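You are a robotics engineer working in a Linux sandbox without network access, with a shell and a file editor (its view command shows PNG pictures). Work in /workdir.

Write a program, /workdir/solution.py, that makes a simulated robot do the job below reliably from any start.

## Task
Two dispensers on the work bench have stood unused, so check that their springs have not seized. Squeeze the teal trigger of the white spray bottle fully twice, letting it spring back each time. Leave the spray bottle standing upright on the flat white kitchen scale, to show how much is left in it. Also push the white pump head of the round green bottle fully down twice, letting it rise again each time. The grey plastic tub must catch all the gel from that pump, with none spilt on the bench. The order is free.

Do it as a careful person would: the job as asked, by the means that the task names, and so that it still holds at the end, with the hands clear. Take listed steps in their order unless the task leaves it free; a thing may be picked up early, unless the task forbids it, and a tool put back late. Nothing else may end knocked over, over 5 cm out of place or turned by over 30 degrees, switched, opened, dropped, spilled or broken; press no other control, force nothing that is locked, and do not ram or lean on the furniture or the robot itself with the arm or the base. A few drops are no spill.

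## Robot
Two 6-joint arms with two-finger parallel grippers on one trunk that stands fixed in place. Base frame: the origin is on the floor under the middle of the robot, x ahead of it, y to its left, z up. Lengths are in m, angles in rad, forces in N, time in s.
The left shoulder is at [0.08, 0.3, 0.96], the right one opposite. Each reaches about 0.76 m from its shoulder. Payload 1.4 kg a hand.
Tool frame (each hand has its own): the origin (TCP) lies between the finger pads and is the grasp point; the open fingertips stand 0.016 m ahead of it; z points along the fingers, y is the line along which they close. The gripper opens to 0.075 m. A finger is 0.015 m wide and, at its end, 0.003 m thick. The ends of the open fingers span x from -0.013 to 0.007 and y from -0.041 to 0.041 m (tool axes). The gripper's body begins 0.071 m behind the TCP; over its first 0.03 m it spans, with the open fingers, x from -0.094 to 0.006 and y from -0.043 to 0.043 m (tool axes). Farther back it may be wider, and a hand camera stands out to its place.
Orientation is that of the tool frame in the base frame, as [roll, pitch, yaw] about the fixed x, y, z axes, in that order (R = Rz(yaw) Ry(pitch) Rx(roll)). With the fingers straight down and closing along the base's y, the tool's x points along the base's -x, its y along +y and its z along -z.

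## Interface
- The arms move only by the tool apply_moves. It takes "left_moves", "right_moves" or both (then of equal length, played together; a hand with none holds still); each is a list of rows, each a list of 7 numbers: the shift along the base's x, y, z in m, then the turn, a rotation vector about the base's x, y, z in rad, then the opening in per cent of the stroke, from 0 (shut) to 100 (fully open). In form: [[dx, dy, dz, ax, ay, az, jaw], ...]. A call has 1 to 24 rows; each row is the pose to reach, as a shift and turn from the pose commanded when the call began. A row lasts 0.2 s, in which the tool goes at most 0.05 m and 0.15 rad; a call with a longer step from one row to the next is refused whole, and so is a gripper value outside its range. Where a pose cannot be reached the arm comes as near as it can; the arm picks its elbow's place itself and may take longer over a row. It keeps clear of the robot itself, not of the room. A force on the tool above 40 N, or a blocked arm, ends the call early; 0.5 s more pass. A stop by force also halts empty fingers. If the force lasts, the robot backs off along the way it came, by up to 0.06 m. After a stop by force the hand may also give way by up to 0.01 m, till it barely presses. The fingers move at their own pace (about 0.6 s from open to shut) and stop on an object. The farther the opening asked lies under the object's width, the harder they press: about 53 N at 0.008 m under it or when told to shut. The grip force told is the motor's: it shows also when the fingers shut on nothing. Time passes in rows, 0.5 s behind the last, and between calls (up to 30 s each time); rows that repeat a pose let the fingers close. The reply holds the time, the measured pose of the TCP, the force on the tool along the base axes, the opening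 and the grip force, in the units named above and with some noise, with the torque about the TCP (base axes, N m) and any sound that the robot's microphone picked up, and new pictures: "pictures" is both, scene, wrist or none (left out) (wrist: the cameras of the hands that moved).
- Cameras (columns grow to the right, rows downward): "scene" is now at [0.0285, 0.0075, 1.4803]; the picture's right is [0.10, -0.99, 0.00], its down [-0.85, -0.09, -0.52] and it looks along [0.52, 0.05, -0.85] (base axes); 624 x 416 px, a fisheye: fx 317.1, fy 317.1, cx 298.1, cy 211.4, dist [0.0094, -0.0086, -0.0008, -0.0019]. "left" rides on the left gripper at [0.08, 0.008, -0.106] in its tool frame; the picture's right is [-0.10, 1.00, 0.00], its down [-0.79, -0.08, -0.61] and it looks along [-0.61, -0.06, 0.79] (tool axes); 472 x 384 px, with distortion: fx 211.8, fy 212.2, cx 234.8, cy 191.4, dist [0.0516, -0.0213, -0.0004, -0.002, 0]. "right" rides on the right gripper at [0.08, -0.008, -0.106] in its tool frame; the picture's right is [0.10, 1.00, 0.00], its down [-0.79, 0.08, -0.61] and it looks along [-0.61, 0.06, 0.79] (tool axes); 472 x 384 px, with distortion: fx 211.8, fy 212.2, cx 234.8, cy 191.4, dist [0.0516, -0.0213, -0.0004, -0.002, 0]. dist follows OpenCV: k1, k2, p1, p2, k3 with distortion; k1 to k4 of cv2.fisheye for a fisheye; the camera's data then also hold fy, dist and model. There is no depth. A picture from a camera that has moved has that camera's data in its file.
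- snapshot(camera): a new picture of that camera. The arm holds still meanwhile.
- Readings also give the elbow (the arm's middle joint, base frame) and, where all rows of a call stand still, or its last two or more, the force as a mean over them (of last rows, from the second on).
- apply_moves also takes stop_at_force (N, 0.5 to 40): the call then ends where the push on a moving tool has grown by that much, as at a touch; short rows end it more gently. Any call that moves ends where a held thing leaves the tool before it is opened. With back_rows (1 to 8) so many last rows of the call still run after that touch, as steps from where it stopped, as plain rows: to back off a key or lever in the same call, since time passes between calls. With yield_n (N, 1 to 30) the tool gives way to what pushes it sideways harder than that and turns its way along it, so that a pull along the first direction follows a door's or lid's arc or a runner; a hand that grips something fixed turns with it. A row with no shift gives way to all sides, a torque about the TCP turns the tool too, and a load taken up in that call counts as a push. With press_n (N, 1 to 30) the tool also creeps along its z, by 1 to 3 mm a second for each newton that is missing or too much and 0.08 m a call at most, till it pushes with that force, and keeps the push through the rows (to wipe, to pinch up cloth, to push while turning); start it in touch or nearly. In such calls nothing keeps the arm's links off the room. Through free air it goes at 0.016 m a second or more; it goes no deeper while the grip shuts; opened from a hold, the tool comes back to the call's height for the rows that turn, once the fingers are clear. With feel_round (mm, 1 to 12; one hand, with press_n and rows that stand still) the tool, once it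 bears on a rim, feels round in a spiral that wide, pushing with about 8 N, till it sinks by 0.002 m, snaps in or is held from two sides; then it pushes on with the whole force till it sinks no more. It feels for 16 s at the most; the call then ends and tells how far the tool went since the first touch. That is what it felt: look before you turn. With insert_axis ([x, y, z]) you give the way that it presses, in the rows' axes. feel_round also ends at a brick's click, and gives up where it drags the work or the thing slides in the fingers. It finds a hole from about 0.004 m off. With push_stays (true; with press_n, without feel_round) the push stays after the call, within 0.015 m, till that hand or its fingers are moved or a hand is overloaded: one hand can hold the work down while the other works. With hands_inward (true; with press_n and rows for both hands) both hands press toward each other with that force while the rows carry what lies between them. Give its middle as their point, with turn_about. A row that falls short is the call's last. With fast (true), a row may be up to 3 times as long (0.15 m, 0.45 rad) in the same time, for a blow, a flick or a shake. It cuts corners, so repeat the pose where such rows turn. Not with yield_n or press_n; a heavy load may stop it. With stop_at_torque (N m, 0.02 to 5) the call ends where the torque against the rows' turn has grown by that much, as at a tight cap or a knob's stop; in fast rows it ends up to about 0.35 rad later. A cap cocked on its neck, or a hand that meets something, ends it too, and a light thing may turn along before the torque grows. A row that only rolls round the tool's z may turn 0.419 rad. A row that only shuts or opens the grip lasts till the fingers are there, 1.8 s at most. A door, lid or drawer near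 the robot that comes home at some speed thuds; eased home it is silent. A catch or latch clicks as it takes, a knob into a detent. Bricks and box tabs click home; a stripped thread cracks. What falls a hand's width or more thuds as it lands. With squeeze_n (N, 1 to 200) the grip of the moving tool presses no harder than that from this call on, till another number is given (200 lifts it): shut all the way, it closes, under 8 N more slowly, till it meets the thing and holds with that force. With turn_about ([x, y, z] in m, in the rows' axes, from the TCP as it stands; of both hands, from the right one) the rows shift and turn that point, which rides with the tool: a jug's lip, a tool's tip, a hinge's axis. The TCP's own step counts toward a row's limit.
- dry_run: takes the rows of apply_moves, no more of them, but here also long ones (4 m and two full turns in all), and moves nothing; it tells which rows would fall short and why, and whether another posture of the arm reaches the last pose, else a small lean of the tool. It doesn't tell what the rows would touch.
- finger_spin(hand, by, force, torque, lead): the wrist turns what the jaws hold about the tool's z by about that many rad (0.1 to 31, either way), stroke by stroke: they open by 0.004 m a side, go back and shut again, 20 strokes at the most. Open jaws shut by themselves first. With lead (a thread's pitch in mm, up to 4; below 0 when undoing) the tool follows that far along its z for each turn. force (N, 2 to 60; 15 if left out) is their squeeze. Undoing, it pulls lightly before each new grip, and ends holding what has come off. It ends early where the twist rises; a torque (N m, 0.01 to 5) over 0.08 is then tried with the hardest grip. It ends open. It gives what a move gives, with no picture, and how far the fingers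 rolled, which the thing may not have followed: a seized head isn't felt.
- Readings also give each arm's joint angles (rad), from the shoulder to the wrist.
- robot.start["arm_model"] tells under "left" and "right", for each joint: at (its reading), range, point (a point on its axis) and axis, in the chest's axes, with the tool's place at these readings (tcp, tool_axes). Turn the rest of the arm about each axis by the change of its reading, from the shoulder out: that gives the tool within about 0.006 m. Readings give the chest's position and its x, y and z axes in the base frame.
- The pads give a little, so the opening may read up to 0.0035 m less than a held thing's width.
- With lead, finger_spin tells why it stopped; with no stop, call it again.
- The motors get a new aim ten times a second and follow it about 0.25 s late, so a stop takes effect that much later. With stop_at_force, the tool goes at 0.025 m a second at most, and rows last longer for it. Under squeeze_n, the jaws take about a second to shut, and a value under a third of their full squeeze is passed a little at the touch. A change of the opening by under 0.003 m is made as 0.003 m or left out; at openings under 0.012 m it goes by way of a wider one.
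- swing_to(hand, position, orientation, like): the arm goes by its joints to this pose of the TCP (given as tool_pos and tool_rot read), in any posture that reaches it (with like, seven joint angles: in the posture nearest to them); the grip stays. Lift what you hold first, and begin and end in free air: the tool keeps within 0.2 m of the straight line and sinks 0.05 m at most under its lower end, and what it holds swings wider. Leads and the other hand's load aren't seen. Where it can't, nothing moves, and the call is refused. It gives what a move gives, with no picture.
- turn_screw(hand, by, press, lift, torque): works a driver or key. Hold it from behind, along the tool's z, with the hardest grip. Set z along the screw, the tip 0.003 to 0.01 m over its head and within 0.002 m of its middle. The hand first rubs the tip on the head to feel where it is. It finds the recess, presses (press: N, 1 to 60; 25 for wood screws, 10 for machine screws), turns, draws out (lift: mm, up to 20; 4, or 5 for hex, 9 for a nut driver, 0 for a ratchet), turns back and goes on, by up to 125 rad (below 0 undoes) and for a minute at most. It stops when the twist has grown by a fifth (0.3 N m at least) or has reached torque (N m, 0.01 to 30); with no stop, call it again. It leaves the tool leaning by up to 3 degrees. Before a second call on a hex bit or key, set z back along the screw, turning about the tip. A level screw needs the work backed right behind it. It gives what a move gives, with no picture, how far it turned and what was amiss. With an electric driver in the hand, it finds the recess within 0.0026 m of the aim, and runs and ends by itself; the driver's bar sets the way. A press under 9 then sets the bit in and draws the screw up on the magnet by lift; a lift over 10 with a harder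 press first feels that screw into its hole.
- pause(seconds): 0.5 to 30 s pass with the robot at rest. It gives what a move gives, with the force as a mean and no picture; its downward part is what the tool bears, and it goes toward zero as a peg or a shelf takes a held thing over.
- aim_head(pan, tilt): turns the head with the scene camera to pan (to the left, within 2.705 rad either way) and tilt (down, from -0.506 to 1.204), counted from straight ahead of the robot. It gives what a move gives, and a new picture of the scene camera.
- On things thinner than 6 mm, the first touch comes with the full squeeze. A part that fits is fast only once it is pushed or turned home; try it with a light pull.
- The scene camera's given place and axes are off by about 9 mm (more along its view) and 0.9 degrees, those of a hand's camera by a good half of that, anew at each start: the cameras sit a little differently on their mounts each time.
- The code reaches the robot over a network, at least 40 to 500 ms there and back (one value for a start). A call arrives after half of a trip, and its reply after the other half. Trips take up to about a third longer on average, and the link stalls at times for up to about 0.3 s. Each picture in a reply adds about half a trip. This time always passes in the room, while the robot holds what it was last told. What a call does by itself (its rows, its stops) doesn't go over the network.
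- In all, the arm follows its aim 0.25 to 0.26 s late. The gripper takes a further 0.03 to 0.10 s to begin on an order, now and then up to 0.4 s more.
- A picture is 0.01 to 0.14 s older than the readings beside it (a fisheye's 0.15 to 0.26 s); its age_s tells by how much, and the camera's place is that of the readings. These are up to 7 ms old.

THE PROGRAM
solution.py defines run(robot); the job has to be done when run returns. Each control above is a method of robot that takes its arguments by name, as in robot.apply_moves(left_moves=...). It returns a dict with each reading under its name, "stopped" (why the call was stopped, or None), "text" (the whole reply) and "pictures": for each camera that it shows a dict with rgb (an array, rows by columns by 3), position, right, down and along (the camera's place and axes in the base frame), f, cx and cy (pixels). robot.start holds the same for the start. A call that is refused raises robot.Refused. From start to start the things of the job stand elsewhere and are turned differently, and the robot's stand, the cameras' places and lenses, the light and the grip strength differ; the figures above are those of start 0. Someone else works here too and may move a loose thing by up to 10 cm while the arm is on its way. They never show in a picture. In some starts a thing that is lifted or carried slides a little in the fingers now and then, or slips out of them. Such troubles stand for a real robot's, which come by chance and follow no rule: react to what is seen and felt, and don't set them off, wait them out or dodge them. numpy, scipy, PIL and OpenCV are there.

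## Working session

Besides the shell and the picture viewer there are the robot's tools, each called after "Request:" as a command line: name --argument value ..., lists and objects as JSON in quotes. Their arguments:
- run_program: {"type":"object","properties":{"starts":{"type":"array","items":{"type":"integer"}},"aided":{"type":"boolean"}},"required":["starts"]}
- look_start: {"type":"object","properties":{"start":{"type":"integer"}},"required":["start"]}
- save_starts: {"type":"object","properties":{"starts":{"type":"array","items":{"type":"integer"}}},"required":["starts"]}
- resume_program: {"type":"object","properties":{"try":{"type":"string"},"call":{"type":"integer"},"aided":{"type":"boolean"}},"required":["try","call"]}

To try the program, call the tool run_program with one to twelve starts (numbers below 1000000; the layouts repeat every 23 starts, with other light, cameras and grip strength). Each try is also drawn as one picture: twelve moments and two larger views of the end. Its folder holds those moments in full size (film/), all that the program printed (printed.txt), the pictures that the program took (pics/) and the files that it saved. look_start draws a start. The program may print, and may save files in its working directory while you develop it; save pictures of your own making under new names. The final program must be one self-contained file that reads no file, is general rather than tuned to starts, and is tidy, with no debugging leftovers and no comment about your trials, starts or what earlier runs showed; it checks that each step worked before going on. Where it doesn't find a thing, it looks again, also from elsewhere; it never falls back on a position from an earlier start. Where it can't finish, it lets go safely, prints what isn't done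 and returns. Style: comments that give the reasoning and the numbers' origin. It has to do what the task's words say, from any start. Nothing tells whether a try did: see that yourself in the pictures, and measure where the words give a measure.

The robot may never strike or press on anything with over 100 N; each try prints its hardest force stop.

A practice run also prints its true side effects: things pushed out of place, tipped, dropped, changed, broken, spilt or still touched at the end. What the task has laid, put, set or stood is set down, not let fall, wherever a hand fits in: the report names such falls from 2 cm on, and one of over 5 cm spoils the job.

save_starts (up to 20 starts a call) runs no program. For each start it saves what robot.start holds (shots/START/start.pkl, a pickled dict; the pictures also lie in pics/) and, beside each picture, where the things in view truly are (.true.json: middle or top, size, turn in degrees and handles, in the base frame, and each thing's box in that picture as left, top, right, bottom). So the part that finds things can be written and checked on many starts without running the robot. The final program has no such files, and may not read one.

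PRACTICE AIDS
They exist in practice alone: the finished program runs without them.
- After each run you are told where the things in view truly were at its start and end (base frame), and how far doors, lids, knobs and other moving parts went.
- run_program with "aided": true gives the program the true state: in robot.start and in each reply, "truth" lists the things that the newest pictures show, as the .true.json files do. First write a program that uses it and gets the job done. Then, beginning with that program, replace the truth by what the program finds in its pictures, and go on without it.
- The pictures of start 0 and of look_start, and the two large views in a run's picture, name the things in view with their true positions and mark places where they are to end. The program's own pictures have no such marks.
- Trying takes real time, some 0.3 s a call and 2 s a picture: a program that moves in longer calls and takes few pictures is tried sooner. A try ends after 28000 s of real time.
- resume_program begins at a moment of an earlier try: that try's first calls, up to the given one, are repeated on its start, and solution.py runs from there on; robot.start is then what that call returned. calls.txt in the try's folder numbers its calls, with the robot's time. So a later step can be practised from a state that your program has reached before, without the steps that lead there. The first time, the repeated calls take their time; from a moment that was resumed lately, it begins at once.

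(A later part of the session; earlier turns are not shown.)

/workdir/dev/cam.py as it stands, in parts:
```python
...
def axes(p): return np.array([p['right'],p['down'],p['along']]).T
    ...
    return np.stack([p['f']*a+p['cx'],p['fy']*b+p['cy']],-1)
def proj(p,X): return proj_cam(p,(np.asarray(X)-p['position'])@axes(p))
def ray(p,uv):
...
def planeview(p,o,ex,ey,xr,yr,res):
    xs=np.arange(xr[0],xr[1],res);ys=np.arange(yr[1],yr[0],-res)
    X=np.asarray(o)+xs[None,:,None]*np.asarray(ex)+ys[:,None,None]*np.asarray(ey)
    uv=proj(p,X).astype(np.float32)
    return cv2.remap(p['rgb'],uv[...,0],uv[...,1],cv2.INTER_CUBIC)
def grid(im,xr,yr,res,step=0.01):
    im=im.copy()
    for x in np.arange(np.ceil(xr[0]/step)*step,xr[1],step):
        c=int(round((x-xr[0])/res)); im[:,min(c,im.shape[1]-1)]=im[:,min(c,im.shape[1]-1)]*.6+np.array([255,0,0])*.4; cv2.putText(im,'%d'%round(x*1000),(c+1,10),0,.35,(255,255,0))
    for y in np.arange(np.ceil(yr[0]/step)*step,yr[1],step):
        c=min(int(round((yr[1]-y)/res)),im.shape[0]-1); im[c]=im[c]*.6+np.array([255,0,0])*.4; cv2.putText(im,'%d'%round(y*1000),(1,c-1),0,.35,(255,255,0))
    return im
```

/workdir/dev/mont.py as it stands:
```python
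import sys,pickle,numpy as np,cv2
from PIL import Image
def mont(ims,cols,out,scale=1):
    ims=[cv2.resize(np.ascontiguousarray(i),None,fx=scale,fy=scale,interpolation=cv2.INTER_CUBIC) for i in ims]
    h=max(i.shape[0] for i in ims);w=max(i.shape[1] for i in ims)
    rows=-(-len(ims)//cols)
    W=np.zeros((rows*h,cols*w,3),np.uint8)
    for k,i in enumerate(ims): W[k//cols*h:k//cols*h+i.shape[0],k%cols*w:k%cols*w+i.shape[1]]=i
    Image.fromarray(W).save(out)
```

```bash
cd /workdir; cat runs/008_start11/printed.txt | grep -v '^go' | cut -c1-250| head -8; python3 -c "
import sys;sys.path.insert(0,'dev')
from mont import *
L=pickle.load(open('runs/008_start11/log.pkl','rb'))
P=[l for l in L if l['kind']=='pic']
mont([l['pic']['rgb'][::-1,::-1] for l in P[:2]+P[-2:-1]],3,'tmp/m0.png',1.2)
"
```

```text
compliance [ 0.294 -0.414 -6.587 -3.072 20.73  -6.534] [ 0.     6.71   4.355  9.606 -7.389 -0.   ]
A2 rows 1 dt 0.9 F [ 4.6 -0.7  3.4] p [ 0.619 -0.15   1.05 ] lag [ 0.001 -0.003 -0.014] [ 0.021 -0.007  0.043 -0.013]  0.0005
A4 rows 1 dt 1.0 F [-0.4 -0.8  4.8] p [ 0.619 -0.151  1.047] lag [ 0.001 -0.003 -0.025] [ 0.032  0.003  0.049 -0.023]  0.0022
A6 rows 1 dt 1.1 F [ 2.5 -1.2  4.9] p [ 0.62  -0.151  1.045] lag [-0.    -0.004 -0.036] [ 0.035  0.03   0.042 -0.038]  0.004
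A8 rows 1 dt 1.1 F [ 4.3 -1.1  7.4] p [ 0.619 -0.15   1.044] lag [-0.001 -0.006 -0.048] [ 0.05   0.03   0.07  -0.051]  0.0048
A10 rows 1 dt 1.1 F [-3.6  0.5  7.8] p [ 0.62  -0.151  1.042] lag [-0.002 -0.005 -0.059] [ 0.062  0.037  0.085 -0.064]  0.006
A12 rows 1 dt 1.1 F [ 3.6  0.  10.2] p [ 0.62  -0.152  1.04 ] lag [-0.004 -0.006 -0.07 ] [ 0.076  0.036  0.119 -0.079]  0.0078
A14 rows 1 dt 1.1 F [-3.9  0.9 10.2] p [ 0.62  -0.151  1.039] lag [-0.006 -0.007 -0.082] [ 0.085  0.054  0.117 -0.092]  0.0083
```

View /workdir/tmp/m0.png

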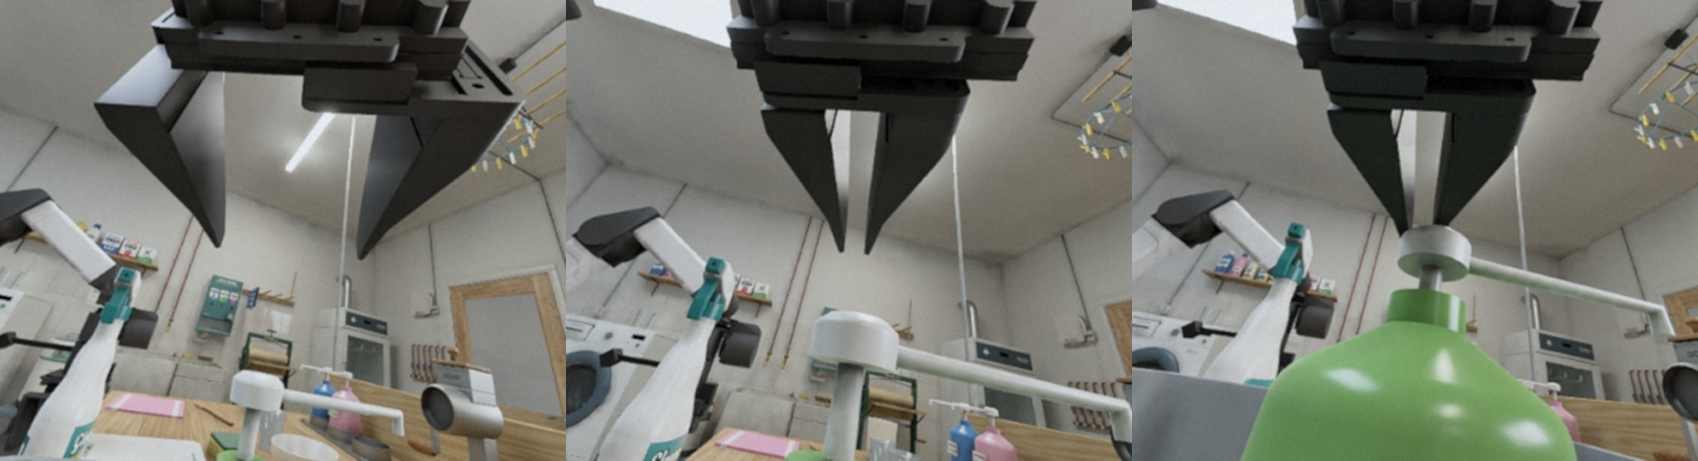

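```bash
cd /workdir; python3 -c "
import sys;sys.path.insert(0,'dev')
from mont import *;from cam import *
L=pickle.load(open('runs/008_start11/log.pkl','rb'))
P=[l for l in L if l['kind']=='pic']
xr=(-.06,.10);yr=(.93,1.07);res=.00028
ims=[grid(planeview(P[i]['pic'],[.62,-.15,0],[1,0,0],[0,0,1],xr,yr,res),xr,yr,res) for i in (2,11)]
L=pickle.load(open('runs/003_start11/log.pkl','rb'))
ims.append(grid(planeview(L[0]['pic'],[.62,-.15,0],[np.sin(.25),-np.cos(.25),0],[0,0,1],(-.08,.08),yr,res),(-.08,.08),yr,res))
L=pickle.load(open('runs/002_start11/log.pkl','rb'))
a=np.radians(272);n=np.array([np.cos(a),np.sin(a),0])
xr=(-.08,.08);yr=(.85,1.14);res=.0005
ims2=[grid(planeview(L[0]['pic'],[.483,.103,0],n,[0,0,1],xr,yr,res),xr,yr,res)]
ims2.append(grid(planeview(P[0]['pic'],[.483,.103,0],[1,0,0],[0,0,1],xr,yr,res),xr,yr,res))
ims2.append(grid(planeview(L[5]['pic'],[.483,.103,0],[1,0,0],[0,0,1],xr,yr,res),xr,yr,res))
d=pickle.load(open('shots/5/start.pkl','rb'));a=np.radians(275);n=np.array([np.cos(a),np.sin(a),0])
ims2.append(grid(planeview(d['pictures']['scene'],[.448,.008,0],n,[0,0,1],xr,yr,res),xr,yr,res))
d=pickle.load(open('shots/1/start.pkl','rb'));a=np.radians(261);n=np.array([np.cos(a),np.sin(a),0])
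ims2.append(grid(planeview(d['pictures']['scene'],[.511,.033,0],n,[0,0,1],xr,yr,res),xr,yr,res))
mont(ims,3,'tmp/m0.png');mont(ims2,5,'tmp/m1.png')
"
```

```text
(no output)
```

View /workdir/tmp/m0.png

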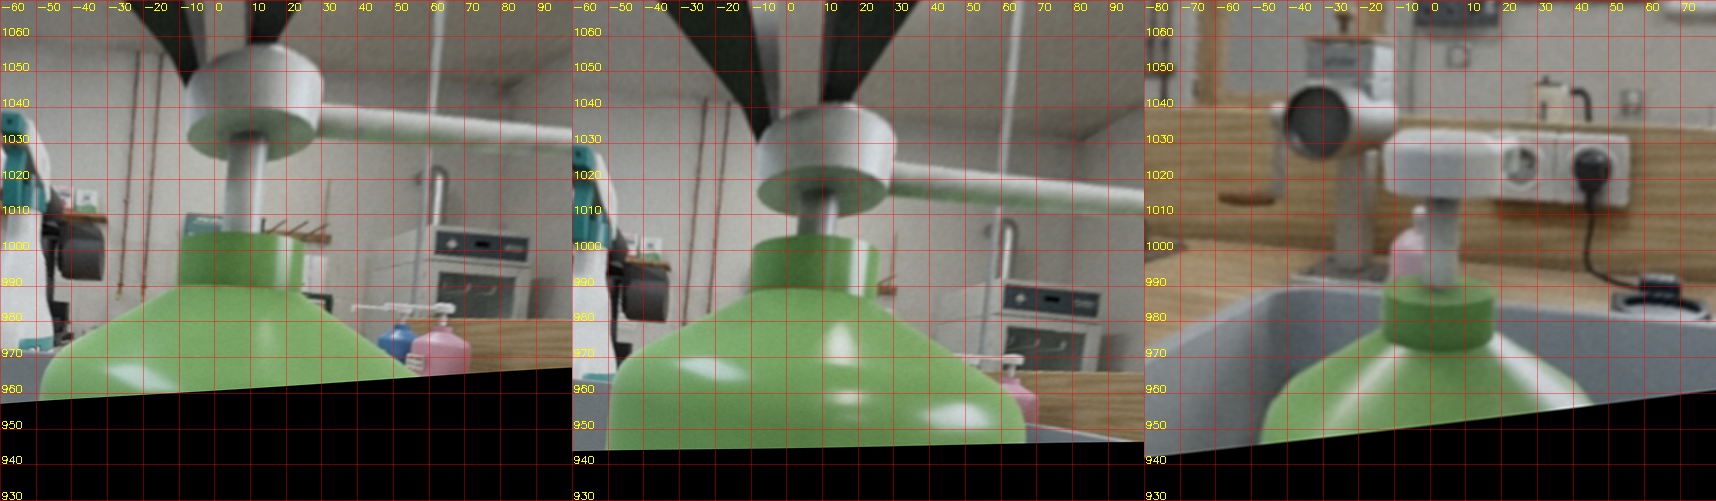

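View /workdir/tmp/m1.png

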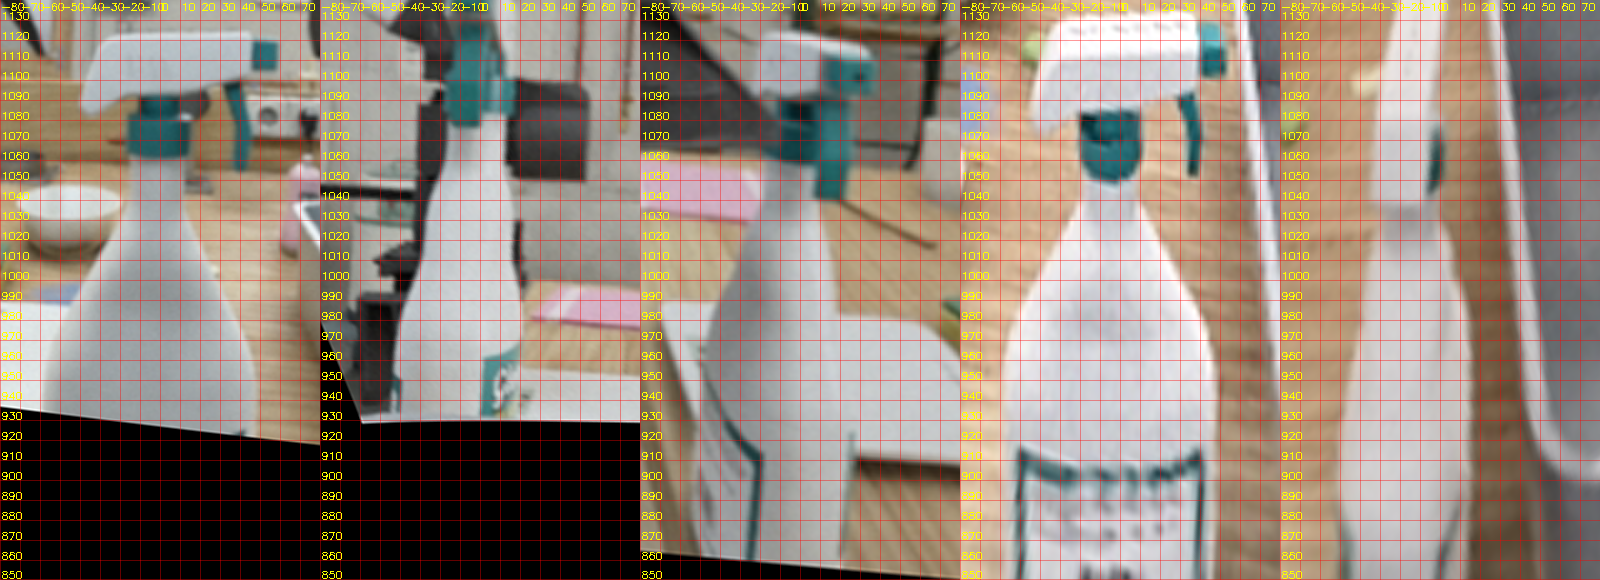

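```bash
cd /workdir/dev; cat > vis.py <<'EOF'
import cv2
import numpy as np
from scipy.ndimage import gaussian_filter1d
from scipy.spatial import ConvexHull
from scipy.spatial.transform import Rotation

def turn(vector):
    return Rotation.from_rotvec(vector).as_matrix()
def turn_z(angle):
    return turn([0, 0, angle])

class Part:
    def __init__(self, colour, points, moves=False):
        hull = ConvexHull(points)
        self.colour, self.moves = colour, moves
        self.corners = hull.points[hull.vertices]
        self.planes = np.unique(hull.equations.round(7), axis=0)

    def entry(self, eye, rays):
        slope = rays @ self.planes[:, :3].T
        slope[np.abs(slope) < 1e-9] = 1e-9
        cut = -(self.planes[:, :3] @ eye + self.planes[:, 3]) / slope
        enter = np.where(slope < 0, cut, 0).max(1)
        leave = np.where(slope > 0, cut, np.inf).min(1)
        return np.where(enter < leave, enter, np.inf)

def lathe(colour, rings, moves=False, power=2.0, centre=0.0, n=20):
    """rings: (height, radius) or (height, half length, half width) in mm"""
    angle = np.arange(n) * 2 * np.pi / n
    c, s = (np.sign(v) * np.abs(v) ** (2 / power) for v in (np.cos(angle), np.sin(angle)))
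    return Part(colour, np.vstack([np.c_[centre + r[1] * c, r[-1] * s, np.full(n, r[0])] for r in rings]) / 1000, moves)

def slab(colour, profile, half_width, moves=False):
    """profile (x, z[, half width]) in mm"""
    return Part(colour, np.array([(p[0], side * (p[2] if len(p) > 2 else half_width), p[1]) for p in profile for side in (-1, 1)]) / 1000, moves)

def tray(colour, rings, radius):
    angle = np.radians([0, 22.5, 45, 67.5, 90])
    return Part(colour, np.array([(i * (a - radius + radius * np.cos(t)), j * (b - radius + radius * np.sin(t)), h)
                                  for h, a, b in rings for i in (-1, 1) for j in (-1, 1) for t in angle]) / 1000)

class Model:
    def __init__(self, parts, anchor, joint=None):
        self.parts, self.anchor, self.joint = parts, np.array(anchor, float), joint

    def frames(self, pose):
        """pose: x y z of the anchor, yaw, lean x, lean y, joint"""
        R = turn([pose[4], pose[5], 0]) @ turn_z(pose[3])
        fixed = R, pose[:3] - R @ self.anchor
        if self.joint is None:
            return fixed, fixed
        Rj, tj = self.joint(pose[6])
        return fixed, (R @ Rj, R @ tj + fixed[1])

    def placed(self, pose):
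        frames = self.frames(pose)
        return [(part, *frames[part.moves]) for part in self.parts]

    def locate(self, pose, points, moving):
        (R, t), (Rm, tm) = self.frames(pose)
        return np.where(moving[:, None], points @ Rm.T + tm, points @ R.T + t)

def ramp(value, low, high):
    return np.clip((value - low) / (high - low), 0, 1)

class View:
    def __init__(self, picture):
        self.rgb = picture["rgb"].astype(np.float32)
        self.eye = np.array(picture["position"], float)
        self.axes = Rotation.from_matrix(np.array([picture[k] for k in ("right", "down", "along")]).T).as_matrix()
        self.lens = np.array([[picture["f"], 0, picture["cx"]], [0, picture["fy"], picture["cy"]], [0, 0, 1]])
        self.dist = np.array(picture["dist"], float)
        self.fisheye = picture["model"] == "fisheye"
        self.screens = []
        r, g, b = cv2.split(cv2.GaussianBlur(self.rgb, (0, 0), 0.7))
        top, low = np.maximum(np.maximum(r, g), b), np.minimum(np.minimum(r, g), b)
        plain = 1 - ramp((top - low) / (top + 10), 0.14, 0.28)
        self.maps = {
            "teal": ramp((np.minimum(g, b) - r - 0.5 * np.abs(g - b)) / (top + 15), 0.08, 0.30),
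            "green": ramp((g - np.maximum(r, b)) / (g + 15), 0.05, 0.18),
            "white": plain * ramp(top, 90, 190),
            "grey": plain * ramp(top, 40, 70),
            "black": 1 - ramp(top, 50, 130)}

    def project(self, points):
        x, y, z = np.moveaxis((points - self.eye) @ self.axes, -1, 0)
        k = self.dist
        if self.fisheye:
            off = np.hypot(x, y) + 1e-12
            a = np.arctan2(off, z)
            scale = a * np.polyval([k[3], k[2], k[1], k[0], 1], a * a) / off
            u, v = x * scale, y * scale
        else:
            x, y = x / np.maximum(z, 1e-3), y / np.maximum(z, 1e-3)
            r2 = np.minimum(x * x + y * y, 3)
            scale = np.polyval([k[4], k[1], k[0], 1], r2)
            u = x * scale + 2 * k[2] * x * y + k[3] * (r2 + 2 * x * x)
            v = y * scale + 2 * k[3] * x * y + k[2] * (r2 + 2 * y * y)
        return np.stack([u, v], -1) * self.lens.diagonal()[:2] + self.lens[:2, 2]

    def rays(self, pixels):
        undistort = cv2.fisheye.undistortPoints if self.fisheye else cv2.undistortPoints
        flat = undistort(np.array(pixels, float).reshape(-1, 1, 2), self.lens, self.dist).reshape(-1, 2)
        return np.c_[flat, np.ones(len(flat))] @ self.axes.T

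    def first_hit(self, solids, pixels):
        rays = self.rays(pixels)
        depth = np.array([part.entry((self.eye - t) @ R, rays @ R) for part, R, t in solids])
        return np.where(np.isfinite(depth.min(0)), depth.argmin(0), -1)

def sample(image, pixels):
    pixels = pixels.astype(np.float32)
    return cv2.remap(image, pixels[..., 0], pixels[..., 1], cv2.INTER_LINEAR, borderMode=cv2.BORDER_REPLICATE)

class Outline:
    def __init__(self, view, model, pose, spacing=3.0):
        solids = model.placed(pose)
        points, pixels, normals, owner = [], [], [], []
        for index, (part, R, t) in enumerate(solids):
            seen = (part.corners @ R.T + t - view.eye) @ view.axes
            if seen[:, 2].min() < 0.01:
                continue
            flat = seen[:, :2] / seen[:, 2:]
            order = cv2.convexHull(flat.astype(np.float32), returnPoints=False).ravel()
            order = np.r_[order, order[0]]
            ring = part.corners[order]
            length = np.r_[0, np.cumsum(np.linalg.norm(np.diff(view.project(ring @ R.T + t), axis=0), axis=1))]
            at = np.linspace(0, length[-1], int(np.clip(length[-1] / spacing, 4, 120)), endpoint=False) + 1.0
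            here, ahead = (np.stack([np.interp(s % length[-1], length, c) for c in ring.T], 1) for s in (at, at + 0.1))
            uv = view.project(here @ R.T + t)
            along = view.project(ahead @ R.T + t) - uv
            points.append(here), pixels.append(uv), owner.append(np.full(len(at), index))
            normals.append(along[:, ::-1] * [1, -1] / (np.linalg.norm(along, axis=1, keepdims=True) + 1e-12))
        if not points:
            self.count = 0
            return
        points, pixels, normals, owner = map(np.concatenate, (points, pixels, normals, owner))
        everything = solids + view.screens
        colours = np.array([part.colour for part, _, _ in everything] + ["none"])
        inner, outer, beyond = view.first_hit(everything, np.vstack([pixels + d * normals for d in (-0.7, 0.7, 2.5)])).reshape(3, -1)
        keep = (inner == owner) & (colours[outer] != colours[owner]) & (colours[beyond] != colours[owner]) & (beyond < len(solids))
        keep &= ((pixels > 4) & (pixels < np.array(view.rgb.shape[1::-1]) - 5)).all(1)
        self.points, self.pixels, self.normals = points[keep], pixels[keep], normals[keep]
        self.colour = colours[owner[keep]]
        self.moving = np.array([part.moves for part in model.parts])[owner[keep]]
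        self.weight = np.where(self.colour == "teal", 3.0, 1.0)
        self.count = len(self.points)
        self.owner = owner[keep]

    def colour_at(self, view, offsets):
        """offsets (n or 1, m, 2)"""
        places = self.pixels[:, None] + offsets
        values = np.zeros(places.shape[:2], np.float32)
        for colour in set(self.colour):
            rows = self.colour == colour
            values[rows] = sample(view.maps[colour], places[rows])
        return values

    def contrast(self, view, shifts, depth=2.0):
        step = depth * self.normals[:, None]
        return self.weight @ (self.colour_at(view, shifts - step) - self.colour_at(view, shifts + step)) / self.weight.sum()

    def edges(self, view, reach):
        steps = np.arange(-reach - 2, reach + 2.1, 0.5)
        across = steps[None, :, None] * self.normals[:, None]
        along = (self.normals[:, ::-1] * [1, -1])[:, None]
        profile = sum(sample(view.rgb, self.pixels[:, None] + across + side * along) for side in (-1, 0, 1)) / 3
        slope = 2 * np.linalg.norm(gaussian_filter1d(profile, 1.3, axis=1, order=1), axis=2)
        own = self.colour_at(view, across)
        gate = 0.15 * own[:, :-8] + np.clip(own[:, :-8] - own[:, 8:], 0, 1)
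        before, slope, after, steps = slope[:, 3:-5], slope[:, 4:-4], slope[:, 5:-3], steps[4:-4]
        merit = np.sqrt(slope * gate) * ((slope >= before) & (slope > after))
        best = np.arange(self.count), (merit * np.exp(-0.5 * (steps / reach) ** 2)).argmax(1)
        bend = np.maximum(2 * slope[best] - before[best] - after[best], 1e-6)
        offset = steps[best[1]] + 0.25 * np.clip((after[best] - before[best]) / bend, -1, 1)
        return offset, ramp(merit[best], 0.4, 3.0)

def refine(view, model, pose, prior, spread, reaches=(8, 6, 4, 3, 2, 2)):
    pose, spread = np.array(pose, float), np.array(spread, float)
    free = np.flatnonzero(spread)
    for reach in reaches:
        line = Outline(view, model, pose)
        if line.count < 20:
            return pose, 0.0
        offset, trust = line.edges(view, reach)
        jac = np.stack([((view.project(model.locate(pose + 1e-3 * spread * (np.arange(7) == k), line.points, line.moving))
                          - line.pixels) * line.normals).sum(1) / 1e-3 for k in free], 1)
        pull, step = (prior - pose)[free] / spread[free], np.zeros(len(free))
        for width in (1.0, 0.6, 0.35, 0.25):
            weight = 0.3 * line.weight * trust / (1 + ((offset - jac @ step) / (width * reach)) ** 2) ** 2
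            step = np.linalg.solve(jac.T @ (weight[:, None] * jac) + np.eye(len(free)), jac.T @ (weight * offset) + pull)
        pose[free] += step * spread[free]
    match = line.weight @ (trust * (np.abs(offset - jac @ step) < 1.0)) / line.weight.sum()
    return pose, match
EOF
cat > models.py <<'EOF'
from vis import *
def hinge(angle):
    R = turn([0, angle, 0]); pivot = np.array([0.032, 0, 0.248])
    return R, pivot - R @ pivot
SP=dict(a0=51,b0=26,a1=54,b1=29,h2=85,a2=54,b2=29,h3=112,a3=49,b3=27,h4=172,a4=16,b4=15,rn=13.5,hc0=206,hc1=226,rc=15.5,rs=10,
  w=14,x0=-38,z0=229,x0b=-34,z0b=227,x1=-18,z1=238,x2=-31,z2=261,x3=-22,z3=269,x4=47,z4=269,z5=245,x6=12,wf=12,
  xn=60,zn0=247,zn1=263,wn=8,t0=33,t1=41,t2=39,t3=46.5,zt=218,t4=37.5,t5=43,zb=197,wt=7,pw=2.6)
def spray(d):
    globals().update(d)
    return Model([
    lathe("white",[(0,a0,b0),(8,a1,b1),(h2,a2,b2),(h3,a3,b3)],power=pw),
    Part("white",np.vstack([lathe("white",[(h3-1,a3,b3),(h3,a3,b3)],power=pw).corners,lathe("white",[(h4-1,a4,b4),(h4,a4,b4)]).corners])),
    lathe("white",[(h4,rn),(hc0,rn)]),
    lathe("teal",[(hc0,rc),(hc1,rc)]),
    lathe("teal",[(hc1,rs),(z1,rs)]),
    slab("white",[(x0,z0),(x0b,z0b),(x1,z1),(x1,z3),(x3,z3),(x2,z2)],w),
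    slab("white",[(x1,z1),(x6,z1),(x4,z5,wf),(x4,z4,wf),(x1,z3)],w),
    slab("teal",[(x4,zn0),(xn,zn0),(xn,zn1),(x4,zn1)],wn),
    slab("teal",[(t0,243),(t1,243),(t3,zt),(t2,zt)],wt,True),
    slab("teal",[(t2,zt),(t3,zt),(t5,zb),(t4,zb)],wt,True)],(0,0,0.215),hinge)
PU=dict(r0=47,h1=92,r2=42,h2=105,h3=126,rc=16,rs=5,hh=167,rh=17,hh2=181,rh2=13,sz0=171,sz1=166,sl=97,sw=3.5,sd=152)
def pump(d):
    globals().update(d)
    return Model([
    lathe("green",[(0,r0-3),(4,r0),(h1,r0),(h2,r2),(h3,rc)],n=28),
    lathe("green",[(h3,rc),(141,rc)]),
    lathe("white",[(141,rs),(hh,rs)],True,n=12),
    lathe("white",[(hh,rh),(hh2,rh),(185,rh2)],True),
    slab("white",[(rh,sz0+sw),(rh,sz0-sw),(sl+sw,sz1+sw),(sl+sw,sz1-sw)],sw,True),
    lathe("white",[(sd,sw*.8),(sz1,sw*.8)],True,centre=sl,n=8)],(0,0,0.14),lambda s:(np.eye(3),np.array([0,0,-s])))
SC=dict(a=110,b=85,r=18)
def scale(d): return Model([tray("white",[(3,d['a'],d['b']),(18,d['a'],d['b'])],d['r'])],(0,0,0.018))
TU=dict(a0=135,b0=155,a=150,b=170,r=30)
def tub(d): return Model([tray("grey",[(0,d['a0'],d['b0']),(95,d['a'],d['b']),(100,d['a'],d['b'])],d['r'])],(0,0,0.1))
FI=dict(xt=5,zt=16,xu=-1,tt=2,xm=6,tm=5,um=-25,xb=7,tb=18,zb=-55,ub=-62,yb=0,ym=0)
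def hand(d,gap):
    globals().update(d);g=gap*500
    parts=[]
    for s in(-1,1):
        mid=[(xm,ym,-15),(xm,tm,-15),(um,0,-15),(um,1,-15)]
        for pts in([(xt,0,zt),(xt,tt,zt),(xu,0,zt),(xu,tt,zt)]+mid, mid+[(xb,yb,-66),(xb,tb,zb),(xb,tb,-64),(ub,0,-55),(ub,tb,-66),(ub,0,-66)]):
            parts.append(Part("black",np.array([(x,s*(g+y),z) for x,y,z in pts])/1000))
    return Model(parts,(0,0,0))
def draw(view,model,pose,scale=3,box=None,pad=12,gamma=1):
    l=Outline(view,model,pose,1.5)
    if l.count==0: return np.zeros((10,10,3),np.uint8)
    if box is None: box=np.r_[np.maximum(l.pixels.min(0)-pad,0),l.pixels.max(0)+pad].astype(int)
    im=(255*(view.rgb[box[1]:box[3],box[0]:box[2]]/255)**gamma).astype(np.uint8)
    if scale>20: scale=scale/max(im.shape[:2])
    im=cv2.resize(im,None,fx=scale,fy=scale,interpolation=cv2.INTER_CUBIC)
    for p,c in zip(l.pixels,l.colour):
        q=((p-box[:2]+.5)*scale-.5).round().astype(int)
        if 0<=q[0]<im.shape[1] and 0<=q[1]<im.shape[0]: cv2.circle(im,tuple(map(int,q)),1 if scale>2.5 else 0,(255,0,0) if c!='teal' else (255,255,0),-1)
    return im if view.fisheye else im[::-1,::-1]
EOF
cat > t1.py <<'EOF'
from models import *;from mont import *;import time,json
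np.set_printoptions(precision=4,suppress=True,linewidth=150)
L=pickle.load(open('../runs/002_start11/log.pkl','rb'))
M=spray(SP);ims=[]
for i in(0,2,4,5):
    v=View(L[i]['pic']);pr=np.array([.483,.103,1.075,np.radians(272),0,0,0]);t=time.time()
    p,m=refine(v,M,pr,pr,[.02,.02,.02,.1,.07,.07,0],(12,12,8,6,4,3,2,2));print(p-pr,m,time.time()-t)
    ims.append(draw(v,M,p,560))
mont(ims,4,'../tmp/m0.png')
EOF
python3 t1.py
```

```text
[ 0.0051  0.0013 -0.0023 -0.0607  0.0298 -0.0035  0.    ] 0.6168529721761501 0.04831528663635254
[ 0.0081  0.0017 -0.002  -0.1206  0.0385  0.1404  0.    ] 0.6421806642899401 0.05507636070251465
[ 0.0084  0.0011 -0.0002 -0.0983  0.0279  0.1235  0.    ] 0.5089391886007764 0.051671743392944336
[ 0.0005  0.0085 -0.0068 -0.0168 -0.0219  0.1059  0.    ] 0.6054392896592617 0.039951324462890625
```

View /workdir/tmp/m0.png

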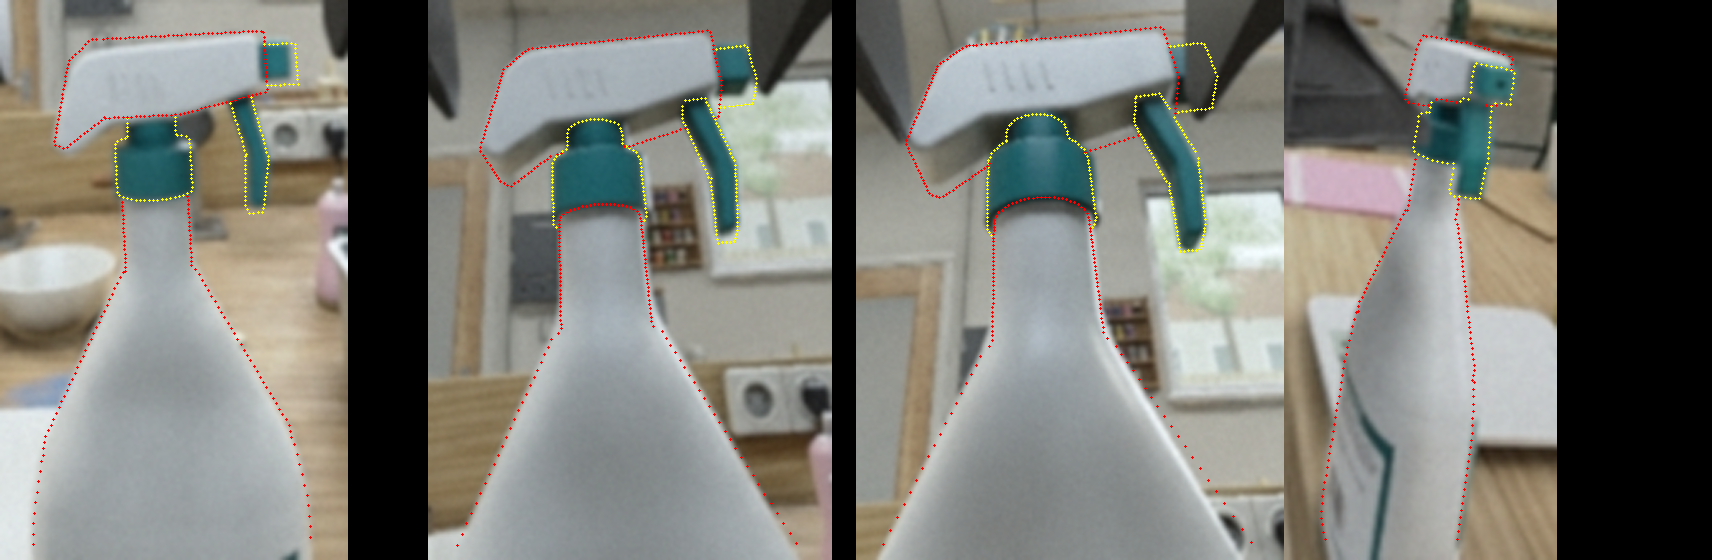

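```bash
cd /workdir; ls; ls dev runs shots; cat dev/kin.py dev/base1.py
```

```text
dev
pics
runs
shots
solution.py
start0
tmp
dev:
base0.py
base1.py
cam.py
e1.py
e2.py
e3.py
e4.py
e5.py
e6.py
e7.py
kin.py
lib1.py
models.py
mont.py
opt.py
t1.py
vis.py

runs:
002_start11
003_start11
004_start11
005_start11
006_start11
007_start11
008_start11

shots:
0
1
10
11
12
2
3
4
5
6
7
8
9
import numpy as np
from scipy.spatial.transform import Rotation as Rot
def rotv(v): return Rot.from_rotvec(v).as_matrix()
def rz(a): return rotv([0,0,a])
def ry(a): return rotv([0,a,0])
def rx(a): return rotv([a,0,0])
DOWN=np.diag([-1.,1,-1])
def aim(az,pitch,roll=0.):
    """fingers toward azimuth az, pitch below level; camera underneath"""
    return rz(az)@ry(pitch-np.pi/2)@DOWN@rz(roll)
def fk_model(m,q):
    R=np.eye(3);t=np.zeros(3)
    for a,p,ax,qq in zip(m['at'],m['point'],m['axis'],q):
        ax=np.array(ax,float)
        if not ax.any(): continue
        Ri=rotv(ax/np.linalg.norm(ax)*(qq-a)); ti=np.array(p)-Ri@p
        t=R@ti+t;R=R@Ri
    return R@m['tcp']+t+[0,0,.96],R@np.array(m['tool_axes']).T
L1,L2,L3=0.264,0.2523,0.074
TOOL=np.array([0.044,0,0.1664])
def ik(side,p,R):
    """returns q (left-arm convention: az, q2,q4,q5,yaw,roll), margin"""
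    s=1 if side=='left' else -1
    W=np.asarray(p)-R@TOOL-[0.06,0.3*s,0.96]
    az=np.arctan2(W[1],W[0])
    Rl=rz(-az)@R
    z=Rl[:,2]
    yaw=np.arcsin(np.clip(z[1],-1,1))
    pit=np.arctan2(-z[2],z[0])
    r=np.hypot(W[0],W[1])-0.02-L3*np.cos(pit); h=W[2]+L3*np.sin(pit)
    d=np.hypot(r,h)
    c=(d*d-L1*L1-L2*L2)/(2*L1*L2)
    if abs(c)>1: return None
    e=np.arccos(c)
    q2=np.arctan2(r,h)-np.arctan2(L2*np.sin(e),L1+L2*np.cos(e))
    q4=e+0.2408   # bend of the forearm
    q4=e+(1.62839-(np.arctan2(0.2422,-0.0705)-0.46618))
    q5=pit+np.pi/2-q2-q4
    M=(ry(pit)@rz(yaw)@ry(-np.pi/2)@DOWN).T@Rl
    roll=np.arctan2(M[1,0],M[0,0])
    return np.array([az,q2,q4,q5,yaw,roll]),d
LO=np.array([-2.5,-1.536,0.035,-1.536,-1.536,-2.059]);HI=np.array([2.5,2.059,3.054,1.536,1.536,2.059])
def margin(side,p,R):
    r=ik(side,p,R)
    if r is None: return -1
    q,d=r
    return min((q-LO).min(),(HI-q).min(),(L1+L2-d)*8)
if __name__=='__main__':
    import pickle
    d=pickle.load(open('../shots/0/start.pkl','rb'))
    for side in('left','right'):
        m=d['arm_model'][side]
        for k in range(3):
            q=np.array(m['at'])+np.random.uniform(-.4,.4,7)*[1,1,0,1,1,1,1]
            p,R=fk_model(m,q); print(side,q.round(3),ik(side,p,R)[0].round(3))
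    for name,side,p in [('b','left',(.44,0.0,1.08)),('b','left',(.44,0.12,1.08)),('b','left',(.54,0.06,1.08)),('b','left',(.64,0.0,1.08)),('b','left',(.64,0.12,1.08)),('sc','left',(.5,.21,1.1)),('sc','left',(.6,.21,1.1)),('sc','left',(.5,.26,1.1)),('sc','left',(.6,.26,1.1)),('b','right',(.44,0.0,1.08)),('b','right',(.54,0.06,1.08)),('b','right',(.64,0.12,1.08)),('pump','right',(.52,-.2,1.05)),('pump','right',(.62,-.15,1.05)),('pump','right',(.7,-.1,1.05))]:
        print(name,side,p)
        for pit in(-15,0,15,30,45,60,75,90):
            ok=[a for a in range(-180,180,5) if margin(side,p,aim(np.radians(a),np.radians(pit)))>0.08]
            print('   ',pit,(ok[0],ok[-1],len(ok)*5-5) if ok else None,end=';')
        print()
import pickle, time
BEND=1.62839-(np.arctan2(0.2422,-0.0705)-0.46618)
def fk(side,q):
    s=1 if side=='left' else -1
    az,q2,q4,q5,yaw,roll=q
    a=q2+q4-BEND; pit=q2+q4+q5-np.pi/2
    r=0.02+L1*np.sin(q2)+L2*np.sin(a)+L3*np.cos(pit); h=L1*np.cos(q2)+L2*np.cos(a)-L3*np.sin(pit)
    R=rz(az)@ry(pit)@rz(yaw)@ry(-np.pi/2)@DOWN@rz(roll)
    return np.array([0.06+r*np.cos(az),0.3*s+r*np.sin(az),0.96+h])+R@TOOL,R
def jac(side,q):
    p,R=fk(side,q);J=np.zeros((6,6))
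    for i in range(6):
        p2,R2=fk(side,q+1e-5*np.eye(6)[i]); J[:3,i]=(p2-p)/1e-5; J[3:,i]=Rot.from_matrix(R2@R.T).as_rotvec()/1e-5
    return J
class Arm:
    def __init__(s,robot,h,log):
        s.r=robot;s.h=h;s.log=log;s.jaw=100;s.read(robot.start);s.qc=s.q.copy()
    def read(s,res):
        h=s.h;s.p=np.array(res[h+'_tool_pos']);s.R=Rot.from_euler('xyz',res[h+'_tool_rot']).as_matrix()
        s.q=ik(h,s.p,s.R)[0];s.F=np.array(res[h+'_ft_force']);s.T=np.array(res[h+'_torque']);s.gap=res[h+'_finger_gap'];s.grip=res[h+'_grasp_force'];s.clock=res['clock']
    def cmd(s,qc,jaw=None,step=0.035,hold=0,tag='',n=1,**kw):
        if jaw is not None:s.jaw=jaw
        p0,R0=fk(s.h,s.qc)
        while True:
            P=[fk(s.h,s.qc+(qc-s.qc)*i/n) for i in range(n+1)]
            if all(np.linalg.norm(b[0]-a[0])<step and Rot.from_matrix(b[1]@a[1].T).magnitude()<0.14 for a,b in zip(P,P[1:])):break
            n+=1
        rows=[[*map(float,p-p0),*map(float,Rot.from_matrix(R@R0.T).as_rotvec()),s.jaw] for p,R in P[1:]]
        rows+=[rows[-1]]*hold
        res=s.r.apply_moves(**{s.h+'_moves':rows},**kw);s.read(res);s.qc=np.array(qc)
        if res['stopped']: print('STOP',res['stopped']); s.qc=s.q.copy()
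        s.log.append(dict(kind='move',h=s.h,tag=tag,qc=np.array(qc),q=s.q,F=s.F,T=s.T,p=s.p,R=s.R,gap=s.gap,grip=s.grip,t=s.clock))
        return res
    def go(s,p,R,n=1,**kw):
        q=ik(s.h,p,R)[0]; s.cmd(q,**kw)
        for k in range(n-1): s.cmd(s.qc+.8*(q-s.q))
        print('go',s.h,np.round(p,3),'err',np.round((s.p-p)*1000,1))
    def snap(s,cam=None,tag=''):
        res=s.r.snapshot(camera=cam or s.h)
        s.log.append(dict(kind='pic',tag=tag,cam=cam or s.h,pic=res['pictures'][cam or s.h],p=s.p,R=s.R,gap=s.gap,truth=res.get('truth')))
        return res
def thing(truth,name):
    if isinstance(truth,dict): truth=truth['things']
    for t in truth:
        if t['name']==name: return t
def now(res,name):
    t=thing(res['truth'],name); return t and t['now']
```

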